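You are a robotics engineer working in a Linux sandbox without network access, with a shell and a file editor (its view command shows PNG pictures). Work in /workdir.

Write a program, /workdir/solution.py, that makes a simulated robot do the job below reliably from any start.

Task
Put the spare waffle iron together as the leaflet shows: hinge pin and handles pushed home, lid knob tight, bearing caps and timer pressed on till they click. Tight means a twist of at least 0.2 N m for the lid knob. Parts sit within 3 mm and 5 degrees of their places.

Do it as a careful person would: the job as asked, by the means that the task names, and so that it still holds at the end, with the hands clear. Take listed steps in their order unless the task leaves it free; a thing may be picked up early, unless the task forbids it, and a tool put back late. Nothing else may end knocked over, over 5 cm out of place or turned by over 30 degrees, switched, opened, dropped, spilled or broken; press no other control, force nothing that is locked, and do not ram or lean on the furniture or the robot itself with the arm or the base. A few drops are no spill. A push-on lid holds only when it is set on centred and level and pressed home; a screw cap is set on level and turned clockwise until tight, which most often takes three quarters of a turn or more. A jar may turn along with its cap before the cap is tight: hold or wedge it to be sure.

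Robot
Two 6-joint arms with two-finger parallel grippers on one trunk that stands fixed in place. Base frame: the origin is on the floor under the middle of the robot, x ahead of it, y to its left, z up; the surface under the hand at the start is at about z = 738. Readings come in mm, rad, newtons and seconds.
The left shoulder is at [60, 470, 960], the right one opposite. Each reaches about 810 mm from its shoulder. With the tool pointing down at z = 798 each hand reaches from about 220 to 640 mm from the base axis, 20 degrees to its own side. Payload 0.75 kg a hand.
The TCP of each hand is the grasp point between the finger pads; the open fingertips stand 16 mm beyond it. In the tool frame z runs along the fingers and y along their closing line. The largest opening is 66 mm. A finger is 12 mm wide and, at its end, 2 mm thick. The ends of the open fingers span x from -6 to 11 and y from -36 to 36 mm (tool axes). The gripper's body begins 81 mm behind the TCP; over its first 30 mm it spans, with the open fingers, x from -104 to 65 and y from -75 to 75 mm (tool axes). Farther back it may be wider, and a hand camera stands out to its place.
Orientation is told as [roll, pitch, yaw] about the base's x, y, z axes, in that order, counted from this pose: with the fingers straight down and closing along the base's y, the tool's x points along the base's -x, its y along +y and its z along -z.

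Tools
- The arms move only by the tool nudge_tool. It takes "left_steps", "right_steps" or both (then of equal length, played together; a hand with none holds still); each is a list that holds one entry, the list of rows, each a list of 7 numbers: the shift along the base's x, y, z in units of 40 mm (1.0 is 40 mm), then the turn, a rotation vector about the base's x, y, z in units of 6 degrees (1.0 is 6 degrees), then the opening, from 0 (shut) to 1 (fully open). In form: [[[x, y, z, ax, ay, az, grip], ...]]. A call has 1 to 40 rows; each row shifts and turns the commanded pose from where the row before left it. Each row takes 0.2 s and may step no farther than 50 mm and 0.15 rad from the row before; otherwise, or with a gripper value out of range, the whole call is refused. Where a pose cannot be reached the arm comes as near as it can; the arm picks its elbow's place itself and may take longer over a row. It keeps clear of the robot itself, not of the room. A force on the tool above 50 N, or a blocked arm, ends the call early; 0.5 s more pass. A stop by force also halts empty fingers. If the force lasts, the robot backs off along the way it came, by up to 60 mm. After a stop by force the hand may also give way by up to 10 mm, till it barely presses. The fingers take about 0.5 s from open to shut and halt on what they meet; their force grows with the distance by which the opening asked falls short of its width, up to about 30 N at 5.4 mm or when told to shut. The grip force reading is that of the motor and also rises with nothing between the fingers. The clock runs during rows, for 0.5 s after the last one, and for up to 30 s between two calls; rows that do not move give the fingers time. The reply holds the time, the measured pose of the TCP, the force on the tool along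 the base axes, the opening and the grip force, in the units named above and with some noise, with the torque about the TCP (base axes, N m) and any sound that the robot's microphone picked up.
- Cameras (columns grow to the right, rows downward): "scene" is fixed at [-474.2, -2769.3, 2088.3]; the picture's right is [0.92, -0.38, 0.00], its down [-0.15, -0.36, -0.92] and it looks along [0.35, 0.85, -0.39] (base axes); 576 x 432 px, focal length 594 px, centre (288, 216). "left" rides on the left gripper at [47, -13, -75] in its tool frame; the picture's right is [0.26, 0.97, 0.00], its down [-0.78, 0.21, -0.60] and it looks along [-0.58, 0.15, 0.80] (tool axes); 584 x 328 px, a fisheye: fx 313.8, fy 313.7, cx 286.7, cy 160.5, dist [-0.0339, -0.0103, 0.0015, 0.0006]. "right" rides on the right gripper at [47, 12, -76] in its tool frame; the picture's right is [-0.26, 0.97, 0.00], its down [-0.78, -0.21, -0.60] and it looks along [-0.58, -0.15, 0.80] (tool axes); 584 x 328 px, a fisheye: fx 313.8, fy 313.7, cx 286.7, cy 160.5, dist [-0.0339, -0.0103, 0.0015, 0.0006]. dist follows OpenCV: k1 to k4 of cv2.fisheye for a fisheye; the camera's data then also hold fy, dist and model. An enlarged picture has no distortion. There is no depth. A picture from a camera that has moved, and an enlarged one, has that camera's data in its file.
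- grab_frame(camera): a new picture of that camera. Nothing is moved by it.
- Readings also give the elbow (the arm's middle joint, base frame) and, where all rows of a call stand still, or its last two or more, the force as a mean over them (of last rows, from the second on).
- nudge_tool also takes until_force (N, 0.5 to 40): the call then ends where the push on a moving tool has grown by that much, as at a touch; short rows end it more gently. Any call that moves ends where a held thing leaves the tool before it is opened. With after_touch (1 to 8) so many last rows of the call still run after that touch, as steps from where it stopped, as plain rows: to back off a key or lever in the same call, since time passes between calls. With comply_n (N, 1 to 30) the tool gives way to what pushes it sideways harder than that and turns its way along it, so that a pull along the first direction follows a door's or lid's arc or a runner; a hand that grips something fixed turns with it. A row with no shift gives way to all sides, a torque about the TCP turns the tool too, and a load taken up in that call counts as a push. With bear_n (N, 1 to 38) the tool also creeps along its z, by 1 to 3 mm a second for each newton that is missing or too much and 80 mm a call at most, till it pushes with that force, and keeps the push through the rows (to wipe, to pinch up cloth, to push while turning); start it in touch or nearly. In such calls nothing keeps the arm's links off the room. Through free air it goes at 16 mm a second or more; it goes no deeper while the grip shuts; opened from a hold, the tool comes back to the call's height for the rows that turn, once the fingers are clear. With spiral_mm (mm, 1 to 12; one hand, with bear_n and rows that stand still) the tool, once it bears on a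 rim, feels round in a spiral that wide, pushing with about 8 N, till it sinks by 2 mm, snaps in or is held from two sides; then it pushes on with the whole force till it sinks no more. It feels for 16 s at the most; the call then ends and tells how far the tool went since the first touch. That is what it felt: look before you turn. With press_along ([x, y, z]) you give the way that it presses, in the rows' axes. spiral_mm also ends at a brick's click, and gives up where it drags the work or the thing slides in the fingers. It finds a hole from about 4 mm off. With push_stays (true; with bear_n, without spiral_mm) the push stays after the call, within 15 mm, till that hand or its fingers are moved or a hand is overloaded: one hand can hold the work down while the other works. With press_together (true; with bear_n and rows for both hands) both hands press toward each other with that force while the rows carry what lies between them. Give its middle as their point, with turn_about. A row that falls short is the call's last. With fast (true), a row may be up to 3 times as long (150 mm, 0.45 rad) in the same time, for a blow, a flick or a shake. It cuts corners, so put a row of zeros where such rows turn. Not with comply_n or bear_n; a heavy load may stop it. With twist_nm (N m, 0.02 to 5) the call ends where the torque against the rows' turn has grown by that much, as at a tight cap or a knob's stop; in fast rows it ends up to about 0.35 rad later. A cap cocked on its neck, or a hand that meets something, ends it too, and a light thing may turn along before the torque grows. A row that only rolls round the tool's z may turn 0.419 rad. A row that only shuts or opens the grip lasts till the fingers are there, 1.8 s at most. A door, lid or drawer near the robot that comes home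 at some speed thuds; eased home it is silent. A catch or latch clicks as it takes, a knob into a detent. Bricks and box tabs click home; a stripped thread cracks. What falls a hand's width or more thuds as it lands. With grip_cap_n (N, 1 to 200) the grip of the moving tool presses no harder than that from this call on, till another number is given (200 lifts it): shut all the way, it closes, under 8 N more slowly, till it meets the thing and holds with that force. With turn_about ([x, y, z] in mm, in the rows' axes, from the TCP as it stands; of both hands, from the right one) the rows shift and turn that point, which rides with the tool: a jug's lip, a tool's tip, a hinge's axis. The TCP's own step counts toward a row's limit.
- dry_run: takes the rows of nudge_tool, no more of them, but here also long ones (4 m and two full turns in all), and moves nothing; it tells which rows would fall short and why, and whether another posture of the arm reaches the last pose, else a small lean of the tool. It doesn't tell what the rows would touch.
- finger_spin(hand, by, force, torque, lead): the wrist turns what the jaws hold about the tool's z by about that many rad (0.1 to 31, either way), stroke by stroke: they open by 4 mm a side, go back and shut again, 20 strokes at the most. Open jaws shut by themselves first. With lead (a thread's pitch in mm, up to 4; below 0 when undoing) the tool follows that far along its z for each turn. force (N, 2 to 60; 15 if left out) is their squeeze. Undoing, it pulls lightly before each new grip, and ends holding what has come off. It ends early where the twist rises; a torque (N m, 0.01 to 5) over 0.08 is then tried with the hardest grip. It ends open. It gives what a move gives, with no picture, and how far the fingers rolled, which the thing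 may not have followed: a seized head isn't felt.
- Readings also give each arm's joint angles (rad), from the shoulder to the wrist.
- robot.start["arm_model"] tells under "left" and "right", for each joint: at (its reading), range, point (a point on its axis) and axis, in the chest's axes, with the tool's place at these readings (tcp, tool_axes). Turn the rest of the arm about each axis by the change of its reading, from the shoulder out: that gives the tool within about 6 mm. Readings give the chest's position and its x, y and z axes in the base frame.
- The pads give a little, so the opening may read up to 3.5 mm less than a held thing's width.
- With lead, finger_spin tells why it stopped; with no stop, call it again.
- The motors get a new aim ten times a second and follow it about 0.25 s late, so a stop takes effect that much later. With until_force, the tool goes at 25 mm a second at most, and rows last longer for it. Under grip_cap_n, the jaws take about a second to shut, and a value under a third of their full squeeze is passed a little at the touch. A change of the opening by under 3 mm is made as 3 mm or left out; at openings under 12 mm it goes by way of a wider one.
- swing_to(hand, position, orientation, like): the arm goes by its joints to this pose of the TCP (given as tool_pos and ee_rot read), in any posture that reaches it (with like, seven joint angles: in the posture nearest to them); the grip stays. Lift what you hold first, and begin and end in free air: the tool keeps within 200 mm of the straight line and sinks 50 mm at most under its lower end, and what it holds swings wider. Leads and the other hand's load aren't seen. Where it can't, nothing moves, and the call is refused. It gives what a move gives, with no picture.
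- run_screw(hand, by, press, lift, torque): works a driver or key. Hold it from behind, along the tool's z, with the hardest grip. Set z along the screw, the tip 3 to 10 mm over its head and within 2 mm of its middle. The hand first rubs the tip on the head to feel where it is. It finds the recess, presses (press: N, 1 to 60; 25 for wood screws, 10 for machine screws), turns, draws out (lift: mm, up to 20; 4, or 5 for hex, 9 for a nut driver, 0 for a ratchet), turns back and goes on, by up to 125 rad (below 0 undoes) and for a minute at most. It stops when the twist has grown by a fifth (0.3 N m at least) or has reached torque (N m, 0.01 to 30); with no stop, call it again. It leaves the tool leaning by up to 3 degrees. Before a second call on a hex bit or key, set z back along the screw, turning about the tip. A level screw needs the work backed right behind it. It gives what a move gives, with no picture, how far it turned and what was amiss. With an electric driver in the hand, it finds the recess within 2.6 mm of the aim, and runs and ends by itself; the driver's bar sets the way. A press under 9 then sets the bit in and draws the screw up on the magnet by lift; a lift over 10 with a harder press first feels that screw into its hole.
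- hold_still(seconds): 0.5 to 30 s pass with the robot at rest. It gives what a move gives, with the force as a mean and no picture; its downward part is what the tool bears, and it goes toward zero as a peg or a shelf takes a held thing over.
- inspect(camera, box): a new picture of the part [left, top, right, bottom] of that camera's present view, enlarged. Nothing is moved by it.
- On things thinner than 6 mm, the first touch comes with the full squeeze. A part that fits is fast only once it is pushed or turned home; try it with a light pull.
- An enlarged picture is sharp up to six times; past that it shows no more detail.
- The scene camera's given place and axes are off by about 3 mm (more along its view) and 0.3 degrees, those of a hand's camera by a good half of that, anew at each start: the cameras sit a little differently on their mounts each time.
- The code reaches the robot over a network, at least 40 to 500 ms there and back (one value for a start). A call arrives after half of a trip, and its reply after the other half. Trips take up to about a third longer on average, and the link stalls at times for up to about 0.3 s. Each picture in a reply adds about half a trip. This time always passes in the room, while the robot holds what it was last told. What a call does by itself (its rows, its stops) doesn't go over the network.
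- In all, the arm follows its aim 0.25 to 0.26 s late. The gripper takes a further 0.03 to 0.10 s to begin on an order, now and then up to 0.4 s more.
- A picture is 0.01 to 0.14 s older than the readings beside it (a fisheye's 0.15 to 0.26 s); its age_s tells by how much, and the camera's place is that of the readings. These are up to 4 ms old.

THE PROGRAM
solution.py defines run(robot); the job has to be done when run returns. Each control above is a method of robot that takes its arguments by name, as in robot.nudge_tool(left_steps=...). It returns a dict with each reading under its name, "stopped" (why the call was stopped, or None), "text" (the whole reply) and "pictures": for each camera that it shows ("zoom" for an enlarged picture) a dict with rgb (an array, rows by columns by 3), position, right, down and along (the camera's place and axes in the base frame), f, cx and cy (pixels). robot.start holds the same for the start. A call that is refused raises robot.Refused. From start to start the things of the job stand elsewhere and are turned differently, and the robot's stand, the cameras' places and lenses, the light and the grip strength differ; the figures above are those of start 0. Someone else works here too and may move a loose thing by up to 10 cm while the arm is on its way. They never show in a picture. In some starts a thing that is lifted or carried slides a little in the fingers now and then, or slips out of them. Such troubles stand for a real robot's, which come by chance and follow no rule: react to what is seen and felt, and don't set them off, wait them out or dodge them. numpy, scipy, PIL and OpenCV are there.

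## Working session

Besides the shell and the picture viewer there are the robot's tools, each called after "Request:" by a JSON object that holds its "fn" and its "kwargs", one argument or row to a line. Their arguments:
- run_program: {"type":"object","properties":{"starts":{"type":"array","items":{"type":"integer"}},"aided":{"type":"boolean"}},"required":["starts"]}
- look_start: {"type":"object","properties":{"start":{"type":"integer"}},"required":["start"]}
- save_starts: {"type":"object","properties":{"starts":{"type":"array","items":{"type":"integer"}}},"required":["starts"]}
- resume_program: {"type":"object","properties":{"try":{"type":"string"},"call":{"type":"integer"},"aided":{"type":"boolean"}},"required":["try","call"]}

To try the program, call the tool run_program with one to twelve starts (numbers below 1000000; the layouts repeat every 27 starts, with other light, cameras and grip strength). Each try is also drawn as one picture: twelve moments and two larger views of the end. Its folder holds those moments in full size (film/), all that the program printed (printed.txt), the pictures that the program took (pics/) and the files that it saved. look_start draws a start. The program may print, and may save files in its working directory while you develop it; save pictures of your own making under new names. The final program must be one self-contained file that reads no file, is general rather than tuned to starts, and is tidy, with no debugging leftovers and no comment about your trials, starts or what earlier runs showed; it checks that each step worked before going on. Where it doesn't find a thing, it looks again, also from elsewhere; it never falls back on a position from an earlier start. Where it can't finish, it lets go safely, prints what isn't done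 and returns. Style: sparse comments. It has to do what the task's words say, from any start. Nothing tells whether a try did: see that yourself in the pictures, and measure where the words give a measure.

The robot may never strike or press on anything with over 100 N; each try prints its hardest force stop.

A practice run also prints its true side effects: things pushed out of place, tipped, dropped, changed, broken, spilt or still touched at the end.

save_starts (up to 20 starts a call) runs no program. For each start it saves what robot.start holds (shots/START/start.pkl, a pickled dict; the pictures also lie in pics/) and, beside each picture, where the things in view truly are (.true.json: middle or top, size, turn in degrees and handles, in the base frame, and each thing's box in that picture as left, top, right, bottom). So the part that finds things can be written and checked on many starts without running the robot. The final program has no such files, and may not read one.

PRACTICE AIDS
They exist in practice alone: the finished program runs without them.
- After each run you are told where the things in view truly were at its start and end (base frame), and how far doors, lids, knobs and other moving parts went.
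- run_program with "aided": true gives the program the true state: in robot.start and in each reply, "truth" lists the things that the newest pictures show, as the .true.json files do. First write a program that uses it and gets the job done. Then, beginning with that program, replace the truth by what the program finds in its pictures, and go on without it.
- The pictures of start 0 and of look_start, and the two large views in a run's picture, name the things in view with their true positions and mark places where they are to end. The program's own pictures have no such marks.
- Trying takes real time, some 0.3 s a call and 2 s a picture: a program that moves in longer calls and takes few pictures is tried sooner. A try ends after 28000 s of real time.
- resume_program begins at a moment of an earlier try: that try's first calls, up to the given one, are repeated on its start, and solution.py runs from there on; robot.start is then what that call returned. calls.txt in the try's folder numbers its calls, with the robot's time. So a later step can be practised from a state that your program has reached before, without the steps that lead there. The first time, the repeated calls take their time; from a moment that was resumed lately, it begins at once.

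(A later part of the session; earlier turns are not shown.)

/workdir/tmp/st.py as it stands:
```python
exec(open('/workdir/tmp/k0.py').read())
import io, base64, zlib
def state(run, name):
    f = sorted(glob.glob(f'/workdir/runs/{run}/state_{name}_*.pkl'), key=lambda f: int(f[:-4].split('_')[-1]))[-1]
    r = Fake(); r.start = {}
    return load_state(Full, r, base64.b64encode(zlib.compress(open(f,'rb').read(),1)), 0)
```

```bash
cd /workdir && ls && wc -l src/*.py && cat mk.sh && cat mkfinal.py && cat tmp/sum.sh
```

```text
__pycache__
alltruth.txt
bundle.py
calib.py
crop.py
dims1.pkl
errm.py
errm2.py
exp1.py
exp10.py
exp11.py
exp12.py
exp13.py
exp14.py
exp15.py
exp16.py
exp17.py
exp18.py
exp19.py
exp2.py
exp20.py
exp21.py
exp3.py
exp4.py
exp5.py
exp6.py
exp7.py
exp8.py
exp9.py
fing.py
kin.py
kin2.sh
lg.sh
m2.py
meas.py
mk.sh
mkfinal.py
mont.py
pics
plot.py
pmodels.py
rep.py
replay.py
res.py
runs
shots
showlog.py
solution.py
src
start0
sub.py
tmp
topview.py
tune.py
vv.py
   225 src/a_core.py
   186 src/b_shape.py
   113 src/c_edge.py
   173 src/d_parts.py
    59 src/dev_kin.py
   177 src/dev_log.py
    82 src/dev_min.py
   171 src/e_belief.py
   227 src/f_arm.py
   153 src/g_find.py
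   353 src/h_world.py
   345 src/i_survey.py
   355 src/j_hands.py
   332 src/k_table.py
   278 src/l_fit.py
   271 src/l_pair.py
   429 src/m_job.py
  3929 total
#!/bin/bash
# usage: mk.sh extra files...
cat src/[a-z]_*.py "$@" > solution.py && python -m py_compile solution.py && wc -l solution.py
import glob, re
s = "".join(open(f).read() for f in sorted(glob.glob("src/[a-z]_*.py")))
hooks = "record|advanced|report|noted|noted_end|troubled"
s = re.sub(r"    def (%s)\(self[^\n]*\):\n        pass\n\n" % hooks, "", s)
s = s.replace("return self.report(seat)", "return")
s = re.sub(r"^ +self\.(%s)\([^\n]*\)\n" % hooks, "", s, flags=re.M)
s = re.sub(r"    def project\(self.*?\n\n", "", s, count=1, flags=re.S)
s = re.sub(r"\n    def on_level\(self.*?\n\n", "\n", s, count=1, flags=re.S)
assert not re.search(r"\b(%s)\(" % hooks, s)
open("solution.py", "w").write(s)
compile(s, "solution.py", "exec")
print(s.count("\n"), "lines; longest", max(map(len, s.split("\n"))))
for d in /workdir/runs/$1_*; do echo "== $(basename $d) $(awk '/^#### attempt/{s=$3} /heard/{match($0,/heard.: .[a-z, ]*/); printf "%s:%s ", substr(s,6), substr($0,RSTART+9,RLENGTH-9)}' $d/out.txt)"; grep -E "^(TROUBLE|LOST|FAILED|TRUTH|ROLLED|Traceback)" $d/out.txt | sed "s/Trouble('//;s/')//;s/<lambda> //;s/do_step //" | cut -c1-150; done
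```

```bash
cd /workdir && cp -r src tmp/src_bak13 && cat exp14.py && ./mk.sh src/dev_log.py exp14.py
```

```text
def run(robot):
    w = Full(Spy(robot)); w.moves = []
    full_run(w, w.work)
3792 solution.py
```

Request:
{"fn": "run_program", "kwargs": {
  "starts": [54,58,59,60,61,62,63,64,65,66,68,69],
  "aided": true
}}

```text
start 54: the program ran to its end; ended at 2953 s after 1577 calls; force stops 0; side effects: iron knob on the floor; picture: runs/058_start54/film.png
truly, at the start (base frame, mm): waffle iron frame middle [591.0, -114.0, 790.0], turned -84.0 degrees; drip pan middle [762.0, -538.0, 754.0], turned -130.0 degrees; bearing block middle [337.0, -168.0, 758.0], turned -98.0 degrees; bearing block middle [457.0, -283.0, 758.0], turned 61.0 degrees; iron housing middle [337.0, 285.0, 762.0], turned 95.0 degrees; eared waffle grid middle [585.0, 185.0, 750.0], turned -87.0 degrees; bossed waffle grid middle [655.0, 441.0, 767.0], turned -12.0 degrees; iron lid middle [451.0, -560.0, 761.0], turned -77.0 degrees; hinge pin middle [332.0, -308.0, 748.0], turned -157.0 degrees; iron handle middle [393.0, -88.0, 748.0], turned -22.0 degrees; iron handle middle [699.0, -331.0, 748.0], turned -7.0 degrees; bearing cap middle [373.0, 3.0, 756.0], turned -58.0 degrees; bearing cap middle [272.0, -40.0, 756.0], turned 150.0 degrees; lid knob middle [310.0, -113.0, 748.0], turned -140.0 degrees; clip-on timer middle [423.0, -191.0, 748.0], turned -64.0 degrees
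truly, at the end (base frame, mm): waffle iron frame middle [394.0, -141.0, 790.0], turned -87.0 degrees; drip pan middle [394.0, -141.0, 772.0], turned -87.0 degrees; iron housing middle [396.0, -181.0, 868.0], turned -87.0 degrees; eared waffle grid middle [394.0, -140.0, 860.0], turned 93.0 degrees; bossed waffle grid middle [395.0, -139.0, 895.0], turned -117.0 degrees; iron lid middle [459.0, -600.0, 761.0], turned -75.0 degrees; hinge pin middle [398.0, -687.0, 748.0], turned 97.0 degrees; iron handle middle [407.0, -361.0, 863.0], turned -87.0 degrees; iron handle middle [699.0, -331.0, 748.0], turned -7.0 degrees; bearing cap middle [402.0, -291.0, 860.0], turned -86.0 degrees; bearing cap middle [386.0, 9.0, 860.0], turned 93.0 degrees; lid knob middle [490.0, -2141.0, 8.0], turned -102.0 degrees; clip-on timer middle [527.0, -383.0, 748.0], turned 156.0 degrees
truly, parts that move: high chair tray turns from 0 (shut) to 95 (open) degrees: -0 at the start, -0 to -0 on the way, -0 at the end
Trying again: the housing slipped out.
Trying again: the eared grid slipped out.
Trying again: the lid slipped out.
Trying again: the lid knob is not where it was.

start 58: the program ran to its end; ended at 2452 s after 1340 calls; force stops 0; side effects: none; picture: runs/058_start58/film.png
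truly, at the start (base frame, mm): waffle iron frame middle [683.0, -225.0, 796.0], turned -90.0 degrees; drip pan middle [757.0, -643.0, 760.0], turned -39.0 degrees; bearing block middle [353.0, -309.0, 764.0], turned -163.0 degrees; bearing block middle [529.0, -113.0, 764.0], turned -139.0 degrees; iron housing middle [426.0, 138.0, 768.0], turned -91.0 degrees; eared waffle grid middle [683.0, 103.0, 756.0], turned -88.0 degrees; bossed waffle grid middle [717.0, 330.0, 773.0], turned 2.0 degrees; iron lid middle [444.0, -664.0, 767.0], turned -90.0 degrees; hinge pin middle [490.0, -237.0, 754.0], turned -53.0 degrees; iron handle middle [487.0, -331.0, 754.0], turned -112.0 degrees; iron handle middle [578.0, -451.0, 754.0], turned -80.0 degrees; bearing cap middle [336.0, -138.0, 762.0], turned 174.0 degrees; bearing cap middle [436.0, -149.0, 762.0], turned 49.0 degrees; lid knob middle [382.0, -382.0, 754.0], turned 176.0 degrees; clip-on timer middle [711.0, -449.0, 754.0], turned 13.0 degrees
truly, at the end (base frame, mm): waffle iron frame middle [431.0, -123.0, 796.0], turned -85.0 degrees; drip pan middle [430.0, -123.0, 778.0], turned -85.0 degrees; bearing block middle [418.0, 26.0, 856.0], turned -85.0 degrees; iron housing middle [435.0, -163.0, 874.0], turned -85.0 degrees; eared waffle grid middle [431.0, -122.0, 866.0], turned -85.0 degrees; bossed waffle grid middle [430.0, -123.0, 902.0], turned -48.0 degrees; iron lid middle [437.0, -184.0, 903.0], turned -85.0 degrees; hinge pin middle [408.0, -8.0, 889.0], turned -84.0 degrees; iron handle middle [451.0, -343.0, 870.0], turned -85.0 degrees; iron handle middle [451.0, -342.0, 901.0], turned -85.0 degrees; bearing cap middle [445.0, -273.0, 866.0], turned -85.0 degrees; bearing cap middle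 [418.0, 26.0, 866.0], turned 95.0 degrees; clip-on timer middle [436.0, -180.0, 925.0], turned -85.0 degrees
truly, parts that move: high chair tray turns from 0 (shut) to 95 (open) degrees: -0 at the start, -0 to -0 on the way, -0 at the end
Trying again: the drip pan is too far out to be lifted.
Trying again: the eared grid slipped out.
Trying again: the eared grid has moved.

start 59: the program ran to its end; ended at 3458 s after 1839 calls; force stops 0; side effects: none; picture: runs/058_start59/film.png
truly, at the start (base frame, mm): waffle iron frame middle [685.0, -141.0, 798.0], turned -92.0 degrees; drip pan middle [765.0, -563.0, 762.0], turned -6.0 degrees; bearing block middle [357.0, -62.0, 766.0], turned -157.0 degrees; bearing block middle [444.0, -127.0, 766.0], turned -57.0 degrees; iron housing middle [442.0, 226.0, 770.0], turned -93.0 degrees; eared waffle grid middle [694.0, 146.0, 758.0], turned -90.0 degrees; bossed waffle grid middle [755.0, 370.0, 775.0], turned -108.0 degrees; iron lid middle [437.0, -549.0, 769.0], turned -90.0 degrees; hinge pin middle [369.0, -215.0, 756.0], turned 131.0 degrees; iron handle middle [525.0, -297.0, 756.0], turned -90.0 degrees; iron handle middle [592.0, -437.0, 756.0], turned 3.0 degrees; bearing cap middle [455.0, -61.0, 764.0], turned 82.0 degrees; bearing cap middle [367.0, -131.0, 764.0], turned -114.0 degrees; lid knob middle [442.0, -187.0, 756.0], turned 5.0 degrees; clip-on timer middle [730.0, -376.0, 756.0], turned -122.0 degrees
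truly, at the end (base frame, mm): waffle iron frame middle [435.0, -143.0, 798.0], turned -94.0 degrees; drip pan middle [435.0, -142.0, 780.0], turned -93.0 degrees; iron housing middle [433.0, -183.0, 876.0], turned -94.0 degrees; eared waffle grid middle [436.0, -143.0, 868.0], turned -94.0 degrees; bossed waffle grid middle [436.0, -143.0, 904.0], turned -140.0 degrees; iron lid middle [432.0, -205.0, 905.0], turned -94.0 degrees; hinge pin middle [429.0, -26.0, 892.0], turned -93.0 degrees; iron handle middle [421.0, -363.0, 872.0], turned -94.0 degrees; iron handle middle [422.0, -363.0, 903.0], turned -94.0 degrees; bearing cap middle [444.0, 7.0, 868.0], turned 86.0 degrees; bearing cap middle [426.0, -292.0, 868.0], turned -93.0 degrees; clip-on timer middle [432.0, -200.0, 927.0], turned -94.0 degrees
truly, parts that move: high chair tray turns from 0 (shut) to 95 (open) degrees: -0 at the start, -0 to -0 on the way, -0 at the end
Trying again: the drip pan is too far out to be lifted.
Trying again: the drip pan is too far out to be lifted.
Trying again: the bossed grid is too far out to be lifted.
Trying again: the timer does not go in.

start 60: the program ran to its end; ended at 2397 s after 1225 calls; force stops 0; side effects: none; picture: runs/058_start60/film.png
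truly, at the start (base frame, mm): waffle iron frame middle [627.0, -140.0, 801.0], turned -92.0 degrees; drip pan middle [613.0, -630.0, 765.0], turned 10.0 degrees; bearing block middle [429.0, -101.0, 769.0], turned 60.0 degrees; bearing block middle [297.0, -301.0, 769.0], turned -173.0 degrees; iron housing middle [400.0, 255.0, 774.0], turned -92.0 degrees; eared waffle grid middle [646.0, 144.0, 762.0], turned -93.0 degrees; bossed waffle grid middle [715.0, 397.0, 778.0], turned -154.0 degrees; iron lid middle [373.0, -533.0, 772.0], turned -94.0 degrees; hinge pin middle [452.0, -185.0, 759.0], turned -97.0 degrees; iron handle middle [727.0, -422.0, 759.0], turned 98.0 degrees; iron handle middle [598.0, -411.0, 759.0], turned -19.0 degrees; bearing cap middle [377.0, -2.0, 767.0], turned 135.0 degrees; bearing cap middle [362.0, -71.0, 767.0], turned -104.0 degrees; lid knob middle [337.0, -167.0, 760.0], turned 0.0 degrees; clip-on timer middle [384.0, -269.0, 759.0], turned 148.0 degrees
truly, at the end (base frame, mm): waffle iron frame middle [395.0, -139.0, 801.0], turned -92.0 degrees; drip pan middle [395.0, -139.0, 783.0], turned 88.0 degrees; bearing block middle [401.0, 12.0, 861.0], turned -92.0 degrees; iron housing middle [393.0, -179.0, 880.0], turned -92.0 degrees; eared waffle grid middle [395.0, -137.0, 872.0], turned -92.0 degrees; bossed waffle grid middle [394.0, -137.0, 907.0], turned 152.0 degrees; iron lid middle [392.0, -199.0, 908.0], turned -92.0 degrees; hinge pin middle [386.0, -21.0, 895.0], turned -92.0 degrees; iron handle middle [385.0, -358.0, 906.0], turned -93.0 degrees; iron handle middle [386.0, -359.0, 875.0], turned -92.0 degrees; bearing cap middle [401.0, 11.0, 871.0], turned -92.0 degrees; bearing cap middle [388.0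, -289.0, 871.0], turned -92.0 degrees; lid knob middle [394.0, -137.0, 930.0], turned -30.0 degrees; clip-on timer middle [392.0, -195.0, 930.0], turned -92.0 degrees
truly, parts that move: high chair tray turns from 0 (shut) to 95 (open) degrees: -0 at the start, -0 to -0 on the way, -0 at the end
Trying again: the bossed grid is too far out to be lifted.

start 61: the program ran to its end; ended at 2765 s after 1435 calls; force stops 0; side effects: none; picture: runs/058_start61/film.png
truly, at the start (base frame, mm): waffle iron frame middle [626.0, -63.0, 789.0], turned -88.0 degrees; drip pan middle [749.0, -523.0, 753.0], turned 115.0 degrees; bearing block middle [473.0, 48.0, 757.0], turned 44.0 degrees; bearing block middle [476.0, -40.0, 757.0], turned -113.0 degrees; iron housing middle [381.0, 319.0, 761.0], turned -92.0 degrees; eared waffle grid middle [633.0, 212.0, 749.0], turned -89.0 degrees; bossed waffle grid middle [725.0, 408.0, 766.0], turned 0.0 degrees; iron lid middle [420.0, -496.0, 760.0], turned -90.0 degrees; hinge pin middle [323.0, -167.0, 747.0], turned -9.0 degrees; iron handle middle [411.0, -219.0, 747.0], turned 132.0 degrees; iron handle middle [581.0, -342.0, 747.0], turned -41.0 degrees; bearing cap middle [345.0, 5.0, 755.0], turned -80.0 degrees; bearing cap middle [374.0, -58.0, 755.0], turned 144.0 degrees; lid knob middle [281.0, 52.0, 747.0], turned -7.0 degrees; clip-on timer middle [434.0, -140.0, 747.0], turned -72.0 degrees
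truly, at the end (base frame, mm): waffle iron frame middle [372.0, -124.0, 789.0], turned -89.0 degrees; drip pan middle [371.0, -124.0, 771.0], turned 91.0 degrees; bearing block middle [368.0, 26.0, 849.0], turned 92.0 degrees; bearing block middle [377.0, -274.0, 849.0], turned 92.0 degrees; iron housing middle [374.0, -166.0, 867.0], turned -88.0 degrees; eared waffle grid middle [373.0, -124.0, 859.0], turned -88.0 degrees; bossed waffle grid middle [373.0, -123.0, 895.0], turned -54.0 degrees; iron lid middle [374.0, -187.0, 896.0], turned -89.0 degrees; hinge pin middle [356.0, -9.0, 882.0], turned -88.0 degrees; iron handle middle [379.0, -346.0, 863.0], turned -88.0 degrees; iron handle middle [378.0, -345.0, 894.0], turned -89.0 degrees; bearing cap middle [376.0, -274.0, 859.0], turned -88.0 degrees; bearing cap middle [368.0, 26.0, 859.0], turned -88.0 degrees; lid knob middle [373.0, -123.0, 918.0], turned -53.0 degrees; clip-on timer middle [374.0, -182.0, 918.0], turned -88.0 degrees
truly, parts that move: high chair tray turns from 0 (shut) to 95 (open) degrees: -0 at the start, -0 to -0 on the way, -0 at the end
Trying again: the hinge pin does not lie home and level.

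start 62: the program ran to its end; ended at 2166 s after 1219 calls; force stops 0; side effects: none; picture: runs/058_start62/film.png
truly, at the start (base frame, mm): waffle iron frame middle [596.0, -124.0, 799.0], turned -95.0 degrees; drip pan middle [593.0, -562.0, 763.0], turned 85.0 degrees; bearing block middle [434.0, 21.0, 767.0], turned -16.0 degrees; bearing block middle [539.0, -391.0, 767.0], turned -44.0 degrees; iron housing middle [393.0, 274.0, 772.0], turned -93.0 degrees; eared waffle grid middle [634.0, 157.0, 760.0], turned -98.0 degrees; bossed waffle grid middle [763.0, 362.0, 776.0], turned -1.0 degrees; iron lid middle [369.0, -483.0, 770.0], turned -93.0 degrees; hinge pin middle [297.0, -215.0, 757.0], turned -74.0 degrees; iron handle middle [422.0, -241.0, 757.0], turned 26.0 degrees; iron handle middle [645.0, -434.0, 757.0], turned 174.0 degrees; bearing cap middle [320.0, -35.0, 765.0], turned 77.0 degrees; bearing cap middle [359.0, -147.0, 765.0], turned 33.0 degrees; lid knob middle [449.0, -45.0, 758.0], turned 159.0 degrees; clip-on timer middle [436.0, -150.0, 757.0], turned -24.0 degrees
truly, at the end (base frame, mm): waffle iron frame middle [363.0, -126.0, 799.0], turned -97.0 degrees; drip pan middle [362.0, -127.0, 781.0], turned 83.0 degrees; bearing block middle [346.0, -275.0, 859.0], turned 83.0 degrees; iron housing middle [359.0, -166.0, 878.0], turned -97.0 degrees; eared waffle grid middle [363.0, -125.0, 870.0], turned -97.0 degrees; bossed waffle grid middle [364.0, -124.0, 905.0], turned -52.0 degrees; iron lid middle [357.0, -186.0, 906.0], turned -96.0 degrees; hinge pin middle [364.0, -8.0, 893.0], turned -96.0 degrees; iron handle middle [339.0, -345.0, 873.0], turned -97.0 degrees; iron handle middle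 [339.0, -344.0, 905.0], turned -96.0 degrees; bearing cap middle [346.0, -275.0, 870.0], turned 84.0 degrees; bearing cap middle [380.0, 23.0, 870.0], turned 83.0 degrees; lid knob middle [364.0, -124.0, 928.0], turned 103.0 degrees; clip-on timer middle [357.0, -182.0, 928.0], turned -97.0 degrees
truly, parts that move: high chair tray turns from 0 (shut) to 95 (open) degrees: -0 at the start, -0 to -0 on the way, -0 at the end
Trying again: the bossed grid is too far out to be lifted.

start 63: the program ran to its end; ended at 2506 s after 1404 calls; force stops 2, the hardest at 50 N; side effects: none; picture: runs/058_start63/film.png
truly, at the start (base frame, mm): waffle iron frame middle [596.0, -82.0, 788.0], turned -95.0 degrees; drip pan middle [670.0, -544.0, 752.0], turned 143.0 degrees; bearing block middle [257.0, -110.0, 756.0], turned 9.0 degrees; bearing block middle [425.0, -63.0, 756.0], turned 155.0 degrees; iron housing middle [377.0, 347.0, 761.0], turned -95.0 degrees; eared waffle grid middle [678.0, 252.0, 749.0], turned -89.0 degrees; bossed waffle grid middle [710.0, 470.0, 765.0], turned -9.0 degrees; iron lid middle [346.0, -464.0, 759.0], turned -94.0 degrees; hinge pin middle [262.0, -194.0, 746.0], turned 176.0 degrees; iron handle middle [640.0, -313.0, 746.0], turned 177.0 degrees; iron handle middle [532.0, -351.0, 746.0], turned 145.0 degrees; bearing cap middle [320.0, -166.0, 754.0], turned 28.0 degrees; bearing cap middle [409.0, 8.0, 754.0], turned 26.0 degrees; lid knob middle [346.0, -43.0, 747.0], turned 52.0 degrees; clip-on timer middle [424.0, -198.0, 746.0], turned 148.0 degrees
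truly, at the end (base frame, mm): waffle iron frame middle [342.0, -113.0, 788.0], turned -94.0 degrees; drip pan middle [341.0, -112.0, 770.0], turned -94.0 degrees; iron housing middle [339.0, -153.0, 866.0], turned -94.0 degrees; eared waffle grid middle [341.0, -111.0, 858.0], turned -93.0 degrees; bossed waffle grid middle [341.0, -110.0, 894.0], turned -75.0 degrees; iron lid middle [334.0, -278.0, 897.0], turned -102.0 degrees; hinge pin middle [438.0, -581.0, 746.0], turned 86.0 degrees; iron handle middle [640.0, -313.0, 746.0], turned 177.0 degrees; iron handle middle [328.0, -335.0, 862.0], turned -94.0 degrees; bearing cap middle [351.0, 37.0, 858.0], turned -94.0 degrees; clip-on timer middle [482.0, -423.0, 746.0], turned -149.0 degrees
truly, parts that move: high chair tray turns from 0 (shut) to 95 (open) degrees: -0 at the start, -0 to -0 on the way, -0 at the end
Trying again: the drip pan is not where it was.
Trying again: the right hand was stopped on its way.
Trying again: the hands do not both get at the eared grid.
Trying again: the lid slipped out.
Trying again: the lid does not sit in its place.
Trying again: the lid is not where it was.

start 64: the program ran to its end; ended at 2256 s after 1237 calls; force stops 0; side effects: none; picture: runs/058_start64/film.png
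truly, at the start (base frame, mm): waffle iron frame middle [622.0, -116.0, 789.0], turned -88.0 degrees; drip pan middle [774.0, -517.0, 753.0], turned 148.0 degrees; bearing block middle [434.0, -305.0, 757.0], turned 9.0 degrees; iron housing middle [382.0, 286.0, 762.0], turned -93.0 degrees; eared waffle grid middle [629.0, 202.0, 750.0], turned -88.0 degrees; bossed waffle grid middle [672.0, 433.0, 766.0], turned 49.0 degrees; iron lid middle [403.0, -538.0, 760.0], turned -89.0 degrees; hinge pin middle [323.0, -221.0, 747.0], turned -42.0 degrees; iron handle middle [453.0, -241.0, 747.0], turned -151.0 degrees; iron handle middle [548.0, -366.0, 747.0], turned 121.0 degrees; bearing cap middle [337.0, -303.0, 755.0], turned -121.0 degrees; bearing cap middle [409.0, -48.0, 755.0], turned -20.0 degrees; lid knob middle [315.0, -43.0, 748.0], turned 18.0 degrees; clip-on timer middle [459.0, -153.0, 747.0], turned -95.0 degrees
truly, at the end (base frame, mm): waffle iron frame middle [387.0, -128.0, 789.0], turned -88.0 degrees; drip pan middle [386.0, -129.0, 771.0], turned -88.0 degrees; bearing block middle [383.0, 23.0, 849.0], turned 92.0 degrees; iron housing middle [388.0, -168.0, 868.0], turned -88.0 degrees; eared waffle grid middle [387.0, -126.0, 860.0], turned -89.0 degrees; bossed waffle grid middle [388.0, -126.0, 895.0], turned 14.0 degrees; iron lid middle [389.0, -189.0, 896.0], turned -88.0 degrees; hinge pin middle [371.0, -11.0, 883.0], turned -88.0 degrees; iron handle middle [394.0, -348.0, 863.0], turned -88.0 degrees; iron handle middle [394.0, -348.0, 895.0], turned -88.0 degrees; bearing cap middle [391.0, -278.0, 860.0], turned -88.0 degrees; bearing cap middle [382.0, 22.0, 860.0], turned 91.0 degrees; lid knob middle [388.0, -126.0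, 918.0], turned 9.0 degrees; clip-on timer middle [389.0, -185.0, 918.0], turned -89.0 degrees
truly, parts that move: high chair tray turns from 0 (shut) to 95 (open) degrees: -0 at the start, -0 to -0 on the way, -0 at the end
Trying again: no free way for the right hand.
Trying again: the hands do not both get at the eared grid.

start 65: the program ran to its end; ended at 2713 s after 1443 calls; force stops 0; side effects: none; picture: runs/058_start65/film.png
truly, at the start (base frame, mm): waffle iron frame middle [592.0, -108.0, 789.0], turned -97.0 degrees; drip pan middle [651.0, -575.0, 753.0], turned -82.0 degrees; bearing block middle [302.0, -20.0, 757.0], turned 62.0 degrees; bearing block middle [358.0, 30.0, 757.0], turned -86.0 degrees; iron housing middle [389.0, 272.0, 761.0], turned -95.0 degrees; eared waffle grid middle [658.0, 192.0, 749.0], turned -97.0 degrees; bossed waffle grid middle [679.0, 437.0, 766.0], turned 131.0 degrees; iron lid middle [333.0, -494.0, 760.0], turned -99.0 degrees; hinge pin middle [556.0, -383.0, 747.0], turned -90.0 degrees; iron handle middle [425.0, -146.0, 747.0], turned -123.0 degrees; iron handle middle [441.0, 6.0, 747.0], turned 128.0 degrees; bearing cap middle [352.0, -181.0, 755.0], turned -166.0 degrees; bearing cap middle [284.0, -104.0, 755.0], turned 87.0 degrees; lid knob middle [434.0, -250.0, 747.0], turned -80.0 degrees; clip-on timer middle [367.0, -246.0, 747.0], turned -11.0 degrees
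truly, at the end (base frame, mm): waffle iron frame middle [348.0, -125.0, 789.0], turned -98.0 degrees; drip pan middle [349.0, -125.0, 771.0], turned 82.0 degrees; bearing block middle [370.0, 24.0, 849.0], turned 82.0 degrees; bearing block middle [327.0, -273.0, 849.0], turned 82.0 degrees; iron housing middle [343.0, -165.0, 867.0], turned -98.0 degrees; eared waffle grid middle [349.0, -124.0, 859.0], turned -98.0 degrees; bossed waffle grid middle [348.0, -123.0, 894.0], turned 51.0 degrees; iron lid middle [339.0, -185.0, 895.0], turned -99.0 degrees; hinge pin middle [353.0, -7.0, 882.0], turned -98.0 degrees; iron handle middle [316.0, -343.0, 862.0], turned -99.0 degrees; iron handle middle [315.0, -342.0, 894.0], turned -99.0 degrees; bearing cap middle [370.0, 23.0, 859.0], turned -98.0 degrees; bearing cap middle [327.0, -273.0, 859.0], turned 83.0 degrees; lid knob middle [348.0, -123.0, 918.0], turned -106.0 degrees; clip-on timer middle [339.0, -181.0, 917.0], turned -99.0 degrees
truly, parts that move: high chair tray turns from 0 (shut) to 95 (open) degrees: -0 at the start, -0 to -0 on the way, -0 at the end
Trying again: no free way for the right hand.
Trying again: the hands do not both get at the eared grid.

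start 66: the program ran to its end; ended at 2357 s after 1250 calls; force stops 0; side effects: none; picture: runs/058_start66/film.png
truly, at the start (base frame, mm): waffle iron frame middle [589.0, -144.0, 799.0], turned -88.0 degrees; drip pan middle [749.0, -562.0, 763.0], turned -166.0 degrees; bearing block middle [378.0, -48.0, 767.0], turned 10.0 degrees; bearing block middle [435.0, -47.0, 767.0], turned 151.0 degrees; iron housing middle [359.0, 249.0, 771.0], turned -89.0 degrees; eared waffle grid middle [603.0, 139.0, 759.0], turned -89.0 degrees; bossed waffle grid middle [649.0, 350.0, 776.0], turned 77.0 degrees; iron lid middle [402.0, -597.0, 770.0], turned -89.0 degrees; hinge pin middle [386.0, -212.0, 757.0], turned -64.0 degrees; iron handle middle [655.0, -377.0, 757.0], turned 126.0 degrees; iron handle middle [537.0, -350.0, 757.0], turned 175.0 degrees; bearing cap middle [313.0, -5.0, 765.0], turned -103.0 degrees; bearing cap middle [375.0, -141.0, 765.0], turned -90.0 degrees; lid knob middle [296.0, -170.0, 757.0], turned 34.0 degrees; clip-on timer middle [438.0, -332.0, 757.0], turned -130.0 degrees
truly, at the end (base frame, mm): waffle iron frame middle [379.0, -132.0, 799.0], turned -89.0 degrees; drip pan middle [378.0, -132.0, 781.0], turned -90.0 degrees; bearing block middle [377.0, 19.0, 859.0], turned -89.0 degrees; iron housing middle [380.0, -172.0, 877.0], turned -89.0 degrees; eared waffle grid middle [378.0, -131.0, 869.0], turned -89.0 degrees; bossed waffle grid middle [379.0, -131.0, 904.0], turned 14.0 degrees; iron lid middle [380.0, -193.0, 905.0], turned -89.0 degrees; hinge pin middle [364.0, -15.0, 892.0], turned -89.0 degrees; iron handle middle [381.0, -352.0, 904.0], turned -89.0 degrees; iron handle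 middle [382.0, -352.0, 872.0], turned -89.0 degrees; bearing cap middle [377.0, 18.0, 869.0], turned -89.0 degrees; bearing cap middle [380.0, -282.0, 869.0], turned -89.0 degrees; lid knob middle [379.0, -131.0, 928.0], turned -5.0 degrees; clip-on timer middle [379.0, -189.0, 927.0], turned -90.0 degrees
truly, parts that move: high chair tray turns from 0 (shut) to 95 (open) degrees: -0 at the start, -0 to -0 on the way, -0 at the end
Trying again: the hands do not both get at the eared grid.
Trying again: the hinge pin does not lie home and level.

start 68: the program ran to its end; ended at 2985 s after 1351 calls; force stops 0; side effects: none; picture: runs/058_start68/film.png
truly, at the start (base frame, mm): waffle iron frame middle [562.0, -203.0, 787.0], turned -97.0 degrees; drip pan middle [676.0, -688.0, 751.0], turned -101.0 degrees; bearing block middle [422.0, -159.0, 755.0], turned 1.0 degrees; bearing block middle [417.0, -86.0, 755.0], turned 68.0 degrees; iron housing middle [370.0, 194.0, 760.0], turned -95.0 degrees; eared waffle grid middle [596.0, 79.0, 748.0], turned -96.0 degrees; bossed waffle grid middle [667.0, 306.0, 764.0], turned 24.0 degrees; iron lid middle [292.0, -599.0, 758.0], turned -92.0 degrees; hinge pin middle [286.0, -304.0, 745.0], turned 102.0 degrees; iron handle middle [392.0, -350.0, 745.0], turned -68.0 degrees; iron handle middle [558.0, -476.0, 745.0], turned -73.0 degrees; bearing cap middle [347.0, -110.0, 753.0], turned -72.0 degrees; bearing cap middle [282.0, -64.0, 753.0], turned 158.0 degrees; lid knob middle [250.0, -214.0, 746.0], turned -148.0 degrees; clip-on timer middle [351.0, -236.0, 745.0], turned -64.0 degrees
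truly, at the end (base frame, mm): waffle iron frame middle [348.0, -132.0, 787.0], turned -98.0 degrees; drip pan middle [349.0, -132.0, 769.0], turned 82.0 degrees; bearing block middle [328.0, -281.0, 847.0], turned -98.0 degrees; iron housing middle [343.0, -173.0, 866.0], turned -98.0 degrees; eared waffle grid middle [348.0, -132.0, 858.0], turned -98.0 degrees; bossed waffle grid middle [349.0, -132.0, 893.0], turned -32.0 degrees; iron lid middle [340.0, -195.0, 894.0], turned -98.0 degrees; hinge pin middle [350.0, -16.0, 881.0], turned -98.0 degrees; iron handle middle [318.0, -352.0, 861.0], turned -98.0 degrees; iron handle middle [318.0, -352.0, 893.0], turned -98.0 degrees; bearing cap middle [328.0, -281.0, 858.0], turned -98.0 degrees; bearing cap middle [369.0, 16.0, 858.0], turned -98.0 degrees; lid knob middle [349.0, -132.0, 917.0], turned -152.0 degrees; clip-on timer middle [340.0, -190.0, 916.0], turned -98.0 degrees
truly, parts that move: high chair tray turns from 0 (shut) to 95 (open) degrees: -0 at the start, -0 to -0 on the way, -0 at the end
Trying again: the hands were stopped with the housing.

start 69: the program ran to its end; ended at 2528 s after 1321 calls; force stops 0; side effects: none; picture: runs/058_start69/film.png
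truly, at the start (base frame, mm): waffle iron frame middle [599.0, -188.0, 802.0], turned -92.0 degrees; drip pan middle [612.0, -657.0, 766.0], turned 86.0 degrees; bearing block middle [346.0, -79.0, 770.0], turned 35.0 degrees; bearing block middle [415.0, -76.0, 770.0], turned -136.0 degrees; iron housing middle [388.0, 190.0, 774.0], turned -92.0 degrees; eared waffle grid middle [630.0, 132.0, 762.0], turned -91.0 degrees; bossed waffle grid middle [695.0, 332.0, 779.0], turned -88.0 degrees; iron lid middle [367.0, -593.0, 773.0], turned -92.0 degrees; hinge pin middle [434.0, -179.0, 760.0], turned -155.0 degrees; iron handle middle [446.0, -328.0, 760.0], turned -84.0 degrees; iron handle middle [522.0, -450.0, 760.0], turned -85.0 degrees; bearing cap middle [297.0, -162.0, 768.0], turned -23.0 degrees; bearing cap middle [366.0, -326.0, 768.0], turned 15.0 degrees; lid knob middle [367.0, -217.0, 760.0], turned 160.0 degrees; clip-on timer middle [293.0, -316.0, 760.0], turned -162.0 degrees
truly, at the end (base frame, mm): waffle iron frame middle [367.0, -134.0, 802.0], turned -94.0 degrees; drip pan middle [366.0, -134.0, 784.0], turned -94.0 degrees; bearing block middle [355.0, -284.0, 862.0], turned -94.0 degrees; iron housing middle [363.0, -174.0, 880.0], turned -94.0 degrees; eared waffle grid middle [366.0, -134.0, 872.0], turned -94.0 degrees; bossed waffle grid middle [366.0, -134.0, 907.0], turned -142.0 degrees; iron lid middle [362.0, -195.0, 908.0], turned -94.0 degrees; hinge pin middle [362.0, -17.0, 895.0], turned -94.0 degrees; iron handle middle [349.0, -354.0, 875.0], turned -95.0 degrees; iron handle middle [351.0, -353.0, 907.0], turned -94.0 degrees; bearing cap middle [379.0, 15.0, 872.0], turned 86.0 degrees; bearing cap middle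 [356.0, -284.0, 872.0], turned 86.0 degrees; clip-on timer middle [363.0, -191.0, 930.0], turned -95.0 degrees
truly, parts that move: high chair tray turns from 0 (shut) to 95 (open) degrees: -0 at the start, -0 to -0 on the way, -0 at the end
Trying again: the bearing cap is not where it was.
Trying again: the housing slipped out.
```

```bash
cd /workdir && bash tmp/sum.sh 058
```

```text
== 058_start54 4:snap 5:snap 9:thud, thud 
TROUBLE c471 the housing slipped out | fit_housing bring_by_both carry send send
LOST c792 eared grid
TROUBLE c792 the eared grid slipped out | fit_eared bring_by_both carry send send
TROUBLE c954 the lid slipped out | fit_lid install line_up make_way travel send send
LOST c954 lid
LOST c999 lid knob
TROUBLE c999 the lid knob is not where it was | clear_spot park shift_to take take reach_for sight
LOST c1252 lid knob
LOST c1258 hinge pin
LOST c1258 handle
LOST c1258 timer
LOST c1550 lid knob
LOST c1574 lid knob
TROUBLE c1576 Missing('not found: lid knob | survey
Traceback (most recent call last):
FAILED
== 058_start58 4:snap 5:snap 12:snap 
TROUBLE c372 the drip pan is too far out to be lifted | fit_pan lay_on install fetch take take lift slide_nearer
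TROUBLE c809 the eared grid slipped out | fit_eared stage_eared slide glide send send
TROUBLE c824 the eared grid has moved | fit_eared bring_by_both reach_for
== 058_start59 4:snap 5:snap 12:snap 12:pop 12:snap 
LOST c69 hinge pin
LOST c72 drip pan
TROUBLE c332 the drip pan is too far out to be lifted | fit_pan lay_on install fetch relay shift_to take take lift slide_nearer
TROUBLE c373 the drip pan is too far out to be lifted | fit_pan lay_on install fetch relay shift_to take take lift slide_nearer
TROUBLE c803 the bossed grid is too far out to be lifted | fit_bossed reach_across take take lift slide_nearer
TROUBLE c1444 the timer does not go in | fit_clip plug_in install
== 058_start60 4:snap 5:snap 12:snap 
TROUBLE c772 the bossed grid is too far out to be lifted | fit_bossed reach_across take take lift slide_nearer
== 058_start61 4:snap 5:snap 12:snap 
TROUBLE c1408 the hinge pin does not lie home and level | recheck_pin level_pin
== 058_start62 4:snap 5:snap 12:snap 
TROUBLE c775 the bossed grid is too far out to be lifted | fit_bossed reach_across take take lift slide_nearer
== 058_start63 4:snap 5:snap 
LOST c69 hinge pin
LOST c360 drip pan
TROUBLE c360 the drip pan is not where it was | fit_pan lay_on install fetch take take reach_for sight
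TROUBLE c407 the right hand was stopped on its way | fit_pan lay_on install line_up make_way travel
TROUBLE c787 the hands do not both get at the eared grid | fit_eared bring_by_both
TROUBLE c941 the lid slipped out | fit_lid install line_up make_way travel send send
TROUBLE c952 the lid does not sit in its place | fit_lid insist
LOST c956 lid
TROUBLE c956 the lid is not where it was | fit_lid install fetch take take reach_for sight
LOST c966 timer
LOST c975 lid knob
LOST c1019 lid knob
LOST c1078 lid knob
LOST c1142 lid
LOST c1170 lid knob
LOST c1223 lid knob
LOST c1342 lid knob
LOST c1366 lid knob
LOST c1399 lid knob
TROUBLE c1403 Missing('not found: lid, lid knob | survey
Traceback (most recent call last):
FAILED
== 058_start64 4:snap 5:snap 12:snap 
LOST c60 bearing block
TROUBLE c342 no free way for the right hand | fit_pan lay_on install line_up make_way travel
TROUBLE c738 the hands do not both get at the eared grid | fit_eared bring_by_both
== 058_start65 4:snap 5:snap 12:snap 
TROUBLE c290 no free way for the right hand | prepare park shift_to set_down make_way travel
LOST c417 lid knob
LOST c465 timer
TROUBLE c818 the hands do not both get at the eared grid | fit_eared bring_by_both
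== 058_start66 4:snap 5:snap 12:snap 
TROUBLE c661 the hands do not both get at the eared grid | fit_eared bring_by_both
TROUBLE c1243 the hinge pin does not lie home and level | recheck_pin level_pin
== 058_start68 4:snap 5:snap 12:snap 
LOST c548 housing
TROUBLE c548 the hands were stopped with the housing | fit_housing bring_by_both bring_down carry
LOST c575 housing
== 058_start69 4:snap 5:snap 12:snap 
LOST c132 bearing cap
TROUBLE c132 the bearing cap is not where it was | prepare park shift_to take take reach_for sight
TROUBLE c537 the housing slipped out | fit_housing bring_by_both carry send send
```

```bash
cd /workdir && cat tmp/b1.py | head -40; grep -n "TROUBLE c954" -B60 runs/058_start54/out.txt | cut -c1-220 | tail -75
```

```text
exec(open('/workdir/tmp/st.py').read())
import sys
run,st,hand,a,b=sys.argv[1:6]
w=state(run,st); arm=getattr(w,hand)
M=pickle.load(open(f'/workdir/runs/{run}/moves.pkl','rb'))
for m in M:
    if int(a)<=m['n']<=int(b) and m['hand']==hand:
        T=arm.pose(m['q']); P=hand_points(40); B=apply(T,P)
        near=[]
        for p in w.parts:
            d,i=cKDTree(apply(p.pose(),p.kind.skin)).query(B); k=d.argmin()
            near.append((round(d[k]),p.kind.name,P[k].round().tolist()))
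        A=arm.pose(m['aim']+m['sag'])
        print(m['n'],show(T),'aim',A[:3,3].round(),'dq',((m['aim']+m['sag']-m['q'])/DEG).round(1),'f',m['force'].round(),'M',m['moment'],'load %.1f'%m['load'][1],sorted(near)[:1])
966-    v915 r bossed grid   ok  m0.73 n264 s 6.5 d(-0.1 -1.2 0.1 | 0.1 0.3 0.4) err [-6.39 -2.02  1.31] -0.0
967-   REPORT c915 bossed grid vs seat (-0.7 -1.4 0.4 | 0.1 0.1 0.1) truth [393.0, -139.0, 895.0] z[867.0, 924.0] yaw -117.0 tilt 0
968-    v918 r bossed grid   ok  m0.82 n178 s 2.1 d(-0.6 -0.4 0.4 | -0.4 -0.0 0.0) err [-6.59 -1.48  1.37] -0.0
969-    v918 r frame         ok  m0.87 n 56 s 3.8 d(-0.2 0.2 -0.5 | -0.0 -0.0 -0.2) err [-6.56 -2.08  1.4 ] 0.2
970-    v918 r housing       ok  m0.74 n 39 s10.0 d(-0.1 -0.4 0.1 | -0.1 -0.0 0.3) err [-5.99 -1.07  0.93] 0.4
971-    v918 r bearing cap   ok  m0.69 n 25 s 1.8 d(0.0 -0.4 0.1 | -0.0 -0.0 -0.1) err [-6.36 -1.81  1.49] -0.4
972-    v918 r eared grid    ok  m0.89 n 25 s 1.0 d(-0.2 0.1 0.1 | 0.2 0.0 0.2) err [-5.62 -2.37  1.18] 0.5
973-      adv c923 r F0.0 left 1.0 off (-0.7 -0.3 1.0 | -0.1 0.3 0.1) w41.8 f[-0.  0.  3.] dq[ 0.1  0.7  0.5 -0.1 -0.3 -0. ]
974-    v927 r bossed grid   ok  m0.80 n134 s 0.8 d(0.4 -0.1 -0.0 | -0.1 0.2 -0.0) err [-6.68 -1.53  1.56] 0.0
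975-    v927 r bearing cap   ok  m0.68 n 23 s 0.4 d(0.2 -0.1 -0.1 | -0.0 -0.0 0.0) err [-6.31 -1.72  1.49] -0.3
976-    v927 r housing       ok  m0.89 n 14 s 0.1 d(-0.0 -0.1 -0.0 | 0.0 0.0 0.0) err [-5.95 -0.97  0.95] 0.4
977-    v928 l bossed grid   ok  m0.52 n241 s 2.8 d(0.9 0.9 0.4 | -0.0 -0.1 0.0) err [-6.48 -1.83  1.84] -0.0
978-    v928 l housing       ok  m0.68 n373 s 6.3 d(0.4 -0.3 0.1 | 0.2 -0.1 -0.2) err [-5.78 -1.26  0.98] 0.4
979-    v928 l frame         ok  m0.62 n259 s 6.5 d(-1.4 -0.2 0.1 | -0.1 0.1 -0.1) err [-6.49 -1.83  1.48] 0.2
980-    v928 l drip pan      ok  m0.67 n188 s 6.0 d(-0.0 -0.1 0.0 | -0.2 0.0 0.8) err [-6.35 -1.64  0.63] 0.0
981-    v928 l bearing cap   ok  m0.62 n 90 s 2.5 d(-0.1 -0.3 -0.0 | -0.2 0.1 0.4) err [-6.19 -1.76  1.63] -0.2
982-    v928 l bearing cap   ok  m0.67 n 88 s 4.5 d(0.6 0.3 -0.7 | 0.9 0.1 0.7) err [-7.32 -2.19  2.  ] -0.0
983-    v928 l eared grid    ok  m0.70 n103 s 9.8 d(-0.1 -0.4 -0.4 | 0.4 -0.6 0.1) err [-5.79 -2.6   1.08] 0.5
984-    v928 l handle        ok  m0.80 n 35 s 3.9 d(0.5 -0.8 0.5 | 0.2 -0.0 -0.1) err [-6.1  -1.74  2.29] 0.2
985-   REPORT c928 bossed grid vs seat (-0.6 -1.4 0.9 | -0.2 0.3 0.2) truth [393.0, -139.0, 895.0] z[867.0, 924.0] yaw -117.0 tilt 0
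986-      adv c929 r F0.0 left 1.2 off (-0.9 0.9 0.3 | 0.1 -0.1 0.1) w21.4 f[-11. -10.  -2.] dq[-0.2  0.9 -0.2  0.1  0.1 -0.2]
987-      adv c930 r F0.7 left 0.5 off (-0.2 0.8 0.2 | 0.2 -0.2 0.2) w21.4 f[-7. -5.  1.] dq[-0.5  1.  -0.2 -0.1  0.3 -0.1]
988-      adv c931 r F0.7 left 0.5 off (-0.2 0.7 0.2 | 0.2 -0.2 0.2) w21.4 f[-9. -7. -1.] dq[-0.5  1.  -0.2 -0.1  0.3  0.1]
989-      adv c932 r F1.6 left -0.3 off (0.5 0.4 0.1 | 0.1 -0.1 0.1) w21.4 f[-11.  -9.  -2.] dq[-0.8  0.8  0.1 -0.3 -0.1  0.2]
990-    v934 r bossed grid   ok  m0.80 n135 s 0.3 d(0.1 0.0 -0.2 | -0.1 -0.0 -0.1) err [-6.51 -1.97  1.96] 0.0
991-    v934 r bearing cap   ok  m0.60 n 30 s 1.7 d(0.2 -0.1 -0.0 | 0.0 -0.0 0.0) err [-6.2  -1.43  1.57] -0.2
992-    v934 r housing       ok  m0.89 n 14 s 1.6 d(0.1 0.4 0.0 | -0.0 -0.0 0.1) err [-5.59 -1.21  1.07] 0.4
993-    v935 l bossed grid   ok  m0.54 n240 s 0.6 d(0.2 0.2 -0.1 | -0.1 -0.0 0.0) err [-6.48 -2.05  1.99] -0.0
994-    v935 l housing       ok  m0.68 n372 s 4.8 d(0.6 0.1 0.1 | 0.1 -0.0 -0.2) err [-5.38 -1.71  1.09] 0.3
995-    v935 l frame         ok  m0.63 n264 s 3.8 d(-0.7 -0.3 0.1 | -0.1 0.1 -0.1) err [-6.26 -1.57  1.45] 0.2
996-    v935 l drip pan      ok  m0.65 n189 s 3.9 d(0.0 0.0 0.0 | -0.3 -0.1 0.3) err [-6.09 -1.4   0.6 ] 0.3
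997-    v935 l eared grid    ok  m0.66 n118 s 6.4 d(-0.1 0.2 -0.4 | 0.1 -0.5 0.3) err [-6.38 -1.86  0.95] 0.8
998-    v935 l bearing cap   ok  m0.63 n 90 s 2.7 d(-0.2 -0.1 0.0 | -0.2 0.1 0.4) err [-6.05 -1.54  1.61] 0.1
999-    v935 l bearing cap   ok  m0.65 n 85 s10.7 d(0.1 1.4 -0.1 | 1.1 0.3 0.1) err [-7.57 -2.07  1.82] -0.0
1000-    v935 l handle        ok  m0.80 n 35 s 2.8 d(0.3 -0.5 0.2 | 0.1 -0.2 -0.3) err [-6.01 -2.2   2.52] -0.0
1001-   REPORT c935 bossed grid vs seat (-0.6 0.3 0.9 | -0.3 0.3 0.2) truth [395.0, -139.0, 895.0] z[867.0, 924.0] yaw -117.0 tilt 0
1002-    v940 r housing       ok  m0.78 n 49 s 3.9 d(0.2 -0.8 0.8 | -0.0 0.0 0.3) err [-6.07 -1.84  1.21] 0.6
1003-    v940 r frame         ok  m0.87 n 49 s 3.7 d(0.2 0.3 -0.4 | -0.0 -0.0 -0.3) err [-6.58 -1.77  1.43] 0.3
1004-    v940 r bearing cap   ok  m0.77 n 30 s 1.0 d(0.0 -0.0 -0.0 | -0.1 -0.1 -0.2) err [-6.19 -1.72  1.62] -0.0
1005-    v940 r eared grid    ok  m0.89 n 23 s 1.3 d(0.2 0.1 0.0 | 0.1 0.1 -0.2) err [-6.56 -2.14  1.05] 0.6
1006-    v940 r bossed grid   ok  m0.80 n181 s 0.7 d(-1.0 -0.3 1.3 | -0.7 0.3 -0.0) err [-7.32 -1.89  2.47] -0.0
1007-    v941 l housing       ok  m0.67 n371 s 3.5 d(-0.1 0.2 0.1 | 0.0 -0.1 -0.1) err [-5.61 -1.69  1.26] 0.3
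1008-    v941 l frame         ok  m0.63 n265 s 3.3 d(-0.7 -0.1 0.0 | -0.1 0.1 -0.0) err [-6.44 -1.52  1.43] 0.2
1009-    v941 l drip pan      ok  m0.67 n191 s 9.3 d(0.4 -0.1 0.0 | -0.2 -0.2 0.2) err [-6.14 -1.17  0.6 ] 0.3
1010-    v941 l eared grid    ok  m0.67 n116 s 4.7 d(0.1 0.1 -0.4 | 0.0 -0.2 0.2) err [-6.43 -2.1   0.87] 0.7
1011-    v941 l bearing cap   ok  m0.66 n 81 s 2.3 d(-0.2 -0.2 -0.0 | -0.2 -0.0 0.4) err [-6.21 -1.5   1.66] 0.1
1012-    v941 l bearing cap   ok  m0.71 n 85 s12.7 d(0.2 1.8 0.3 | 1.2 0.2 -0.0) err [-7.93 -2.01  1.74] -0.2
1013-    v941 l handle        ok  m0.82 n 33 s 0.9 d(0.1 -0.2 0.0 | 0.0 -0.1 -0.2) err [-6.39 -2.28  2.68] -0.2
1014-    v941 l bossed grid   ok  m0.59 n296 s 3.4 d(0.1 0.8 -0.6 | 0.2 -0.0 -0.1) err [-6.92 -1.69  2.08] 0.0
1015-   REPORT c941 bossed grid vs seat (-1.0 0.0 0.9 | -0.5 0.3 -0.1) truth [395.0, -139.0, 895.0] z[867.0, 924.0] yaw -117.0 tilt 0
1016-#### attempt done=9 lid c941 t1895 cpu197
1017-## saved s9 941
1018-== take lid right c941 r 390 tilt 0 slant 0
1019-    v943 r lid           ok  m0.70 n276 s 1.9 d(0.5 0.2 0.9 | 0.0 0.0 0.0) err [-4.5  -2.7   1.31] 0.1
1020-    v943 r timer         ok  m0.71 n 82 s 2.1 d(-0.5 0.1 0.2 | -0.0 0.0 -0.2) err [-4.15 -2.04  1.27] 0.7
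1021-      adv c949 r F0.0 left 1.5 off (-0.6 1.0 1.5 | 0.0 -0.2 0.0) w39.0 f[2. 1. 5.] dq[-0.3  0.7  0.1 -0.3  0.5  0.2]
1022-      adv c950 r F0.0 left -0.4 off (-0.8 0.4 -0.4 | 0.0 0.1 0.1) w38.9 f[-10.   2.   5.] dq[-0.3  0.6 -0.2 -0.2  0.3  0.1]
1023-    v953 r lid           ok  m0.56 n191 s 9.7 d(3.9 0.5 0.8 | 0.7 -0.9 0.3) err [-4.59 -2.6  34.71] 0.2
1024-   held w23.7 (2.8 -0.1 -1.5 | 0.7 0.9 -0.2)
1025-   !! call 954 nudge_tool {'stopped': 'stopped in row 5 (right hand): the held thing left the tool; the commanded pose is now the measured one', 'heard': 'thud, thud'}
1026:TROUBLE c954 Trouble('the lid slipped out') | <lambda> do_step fit_lid install line_up make_way travel send send
```

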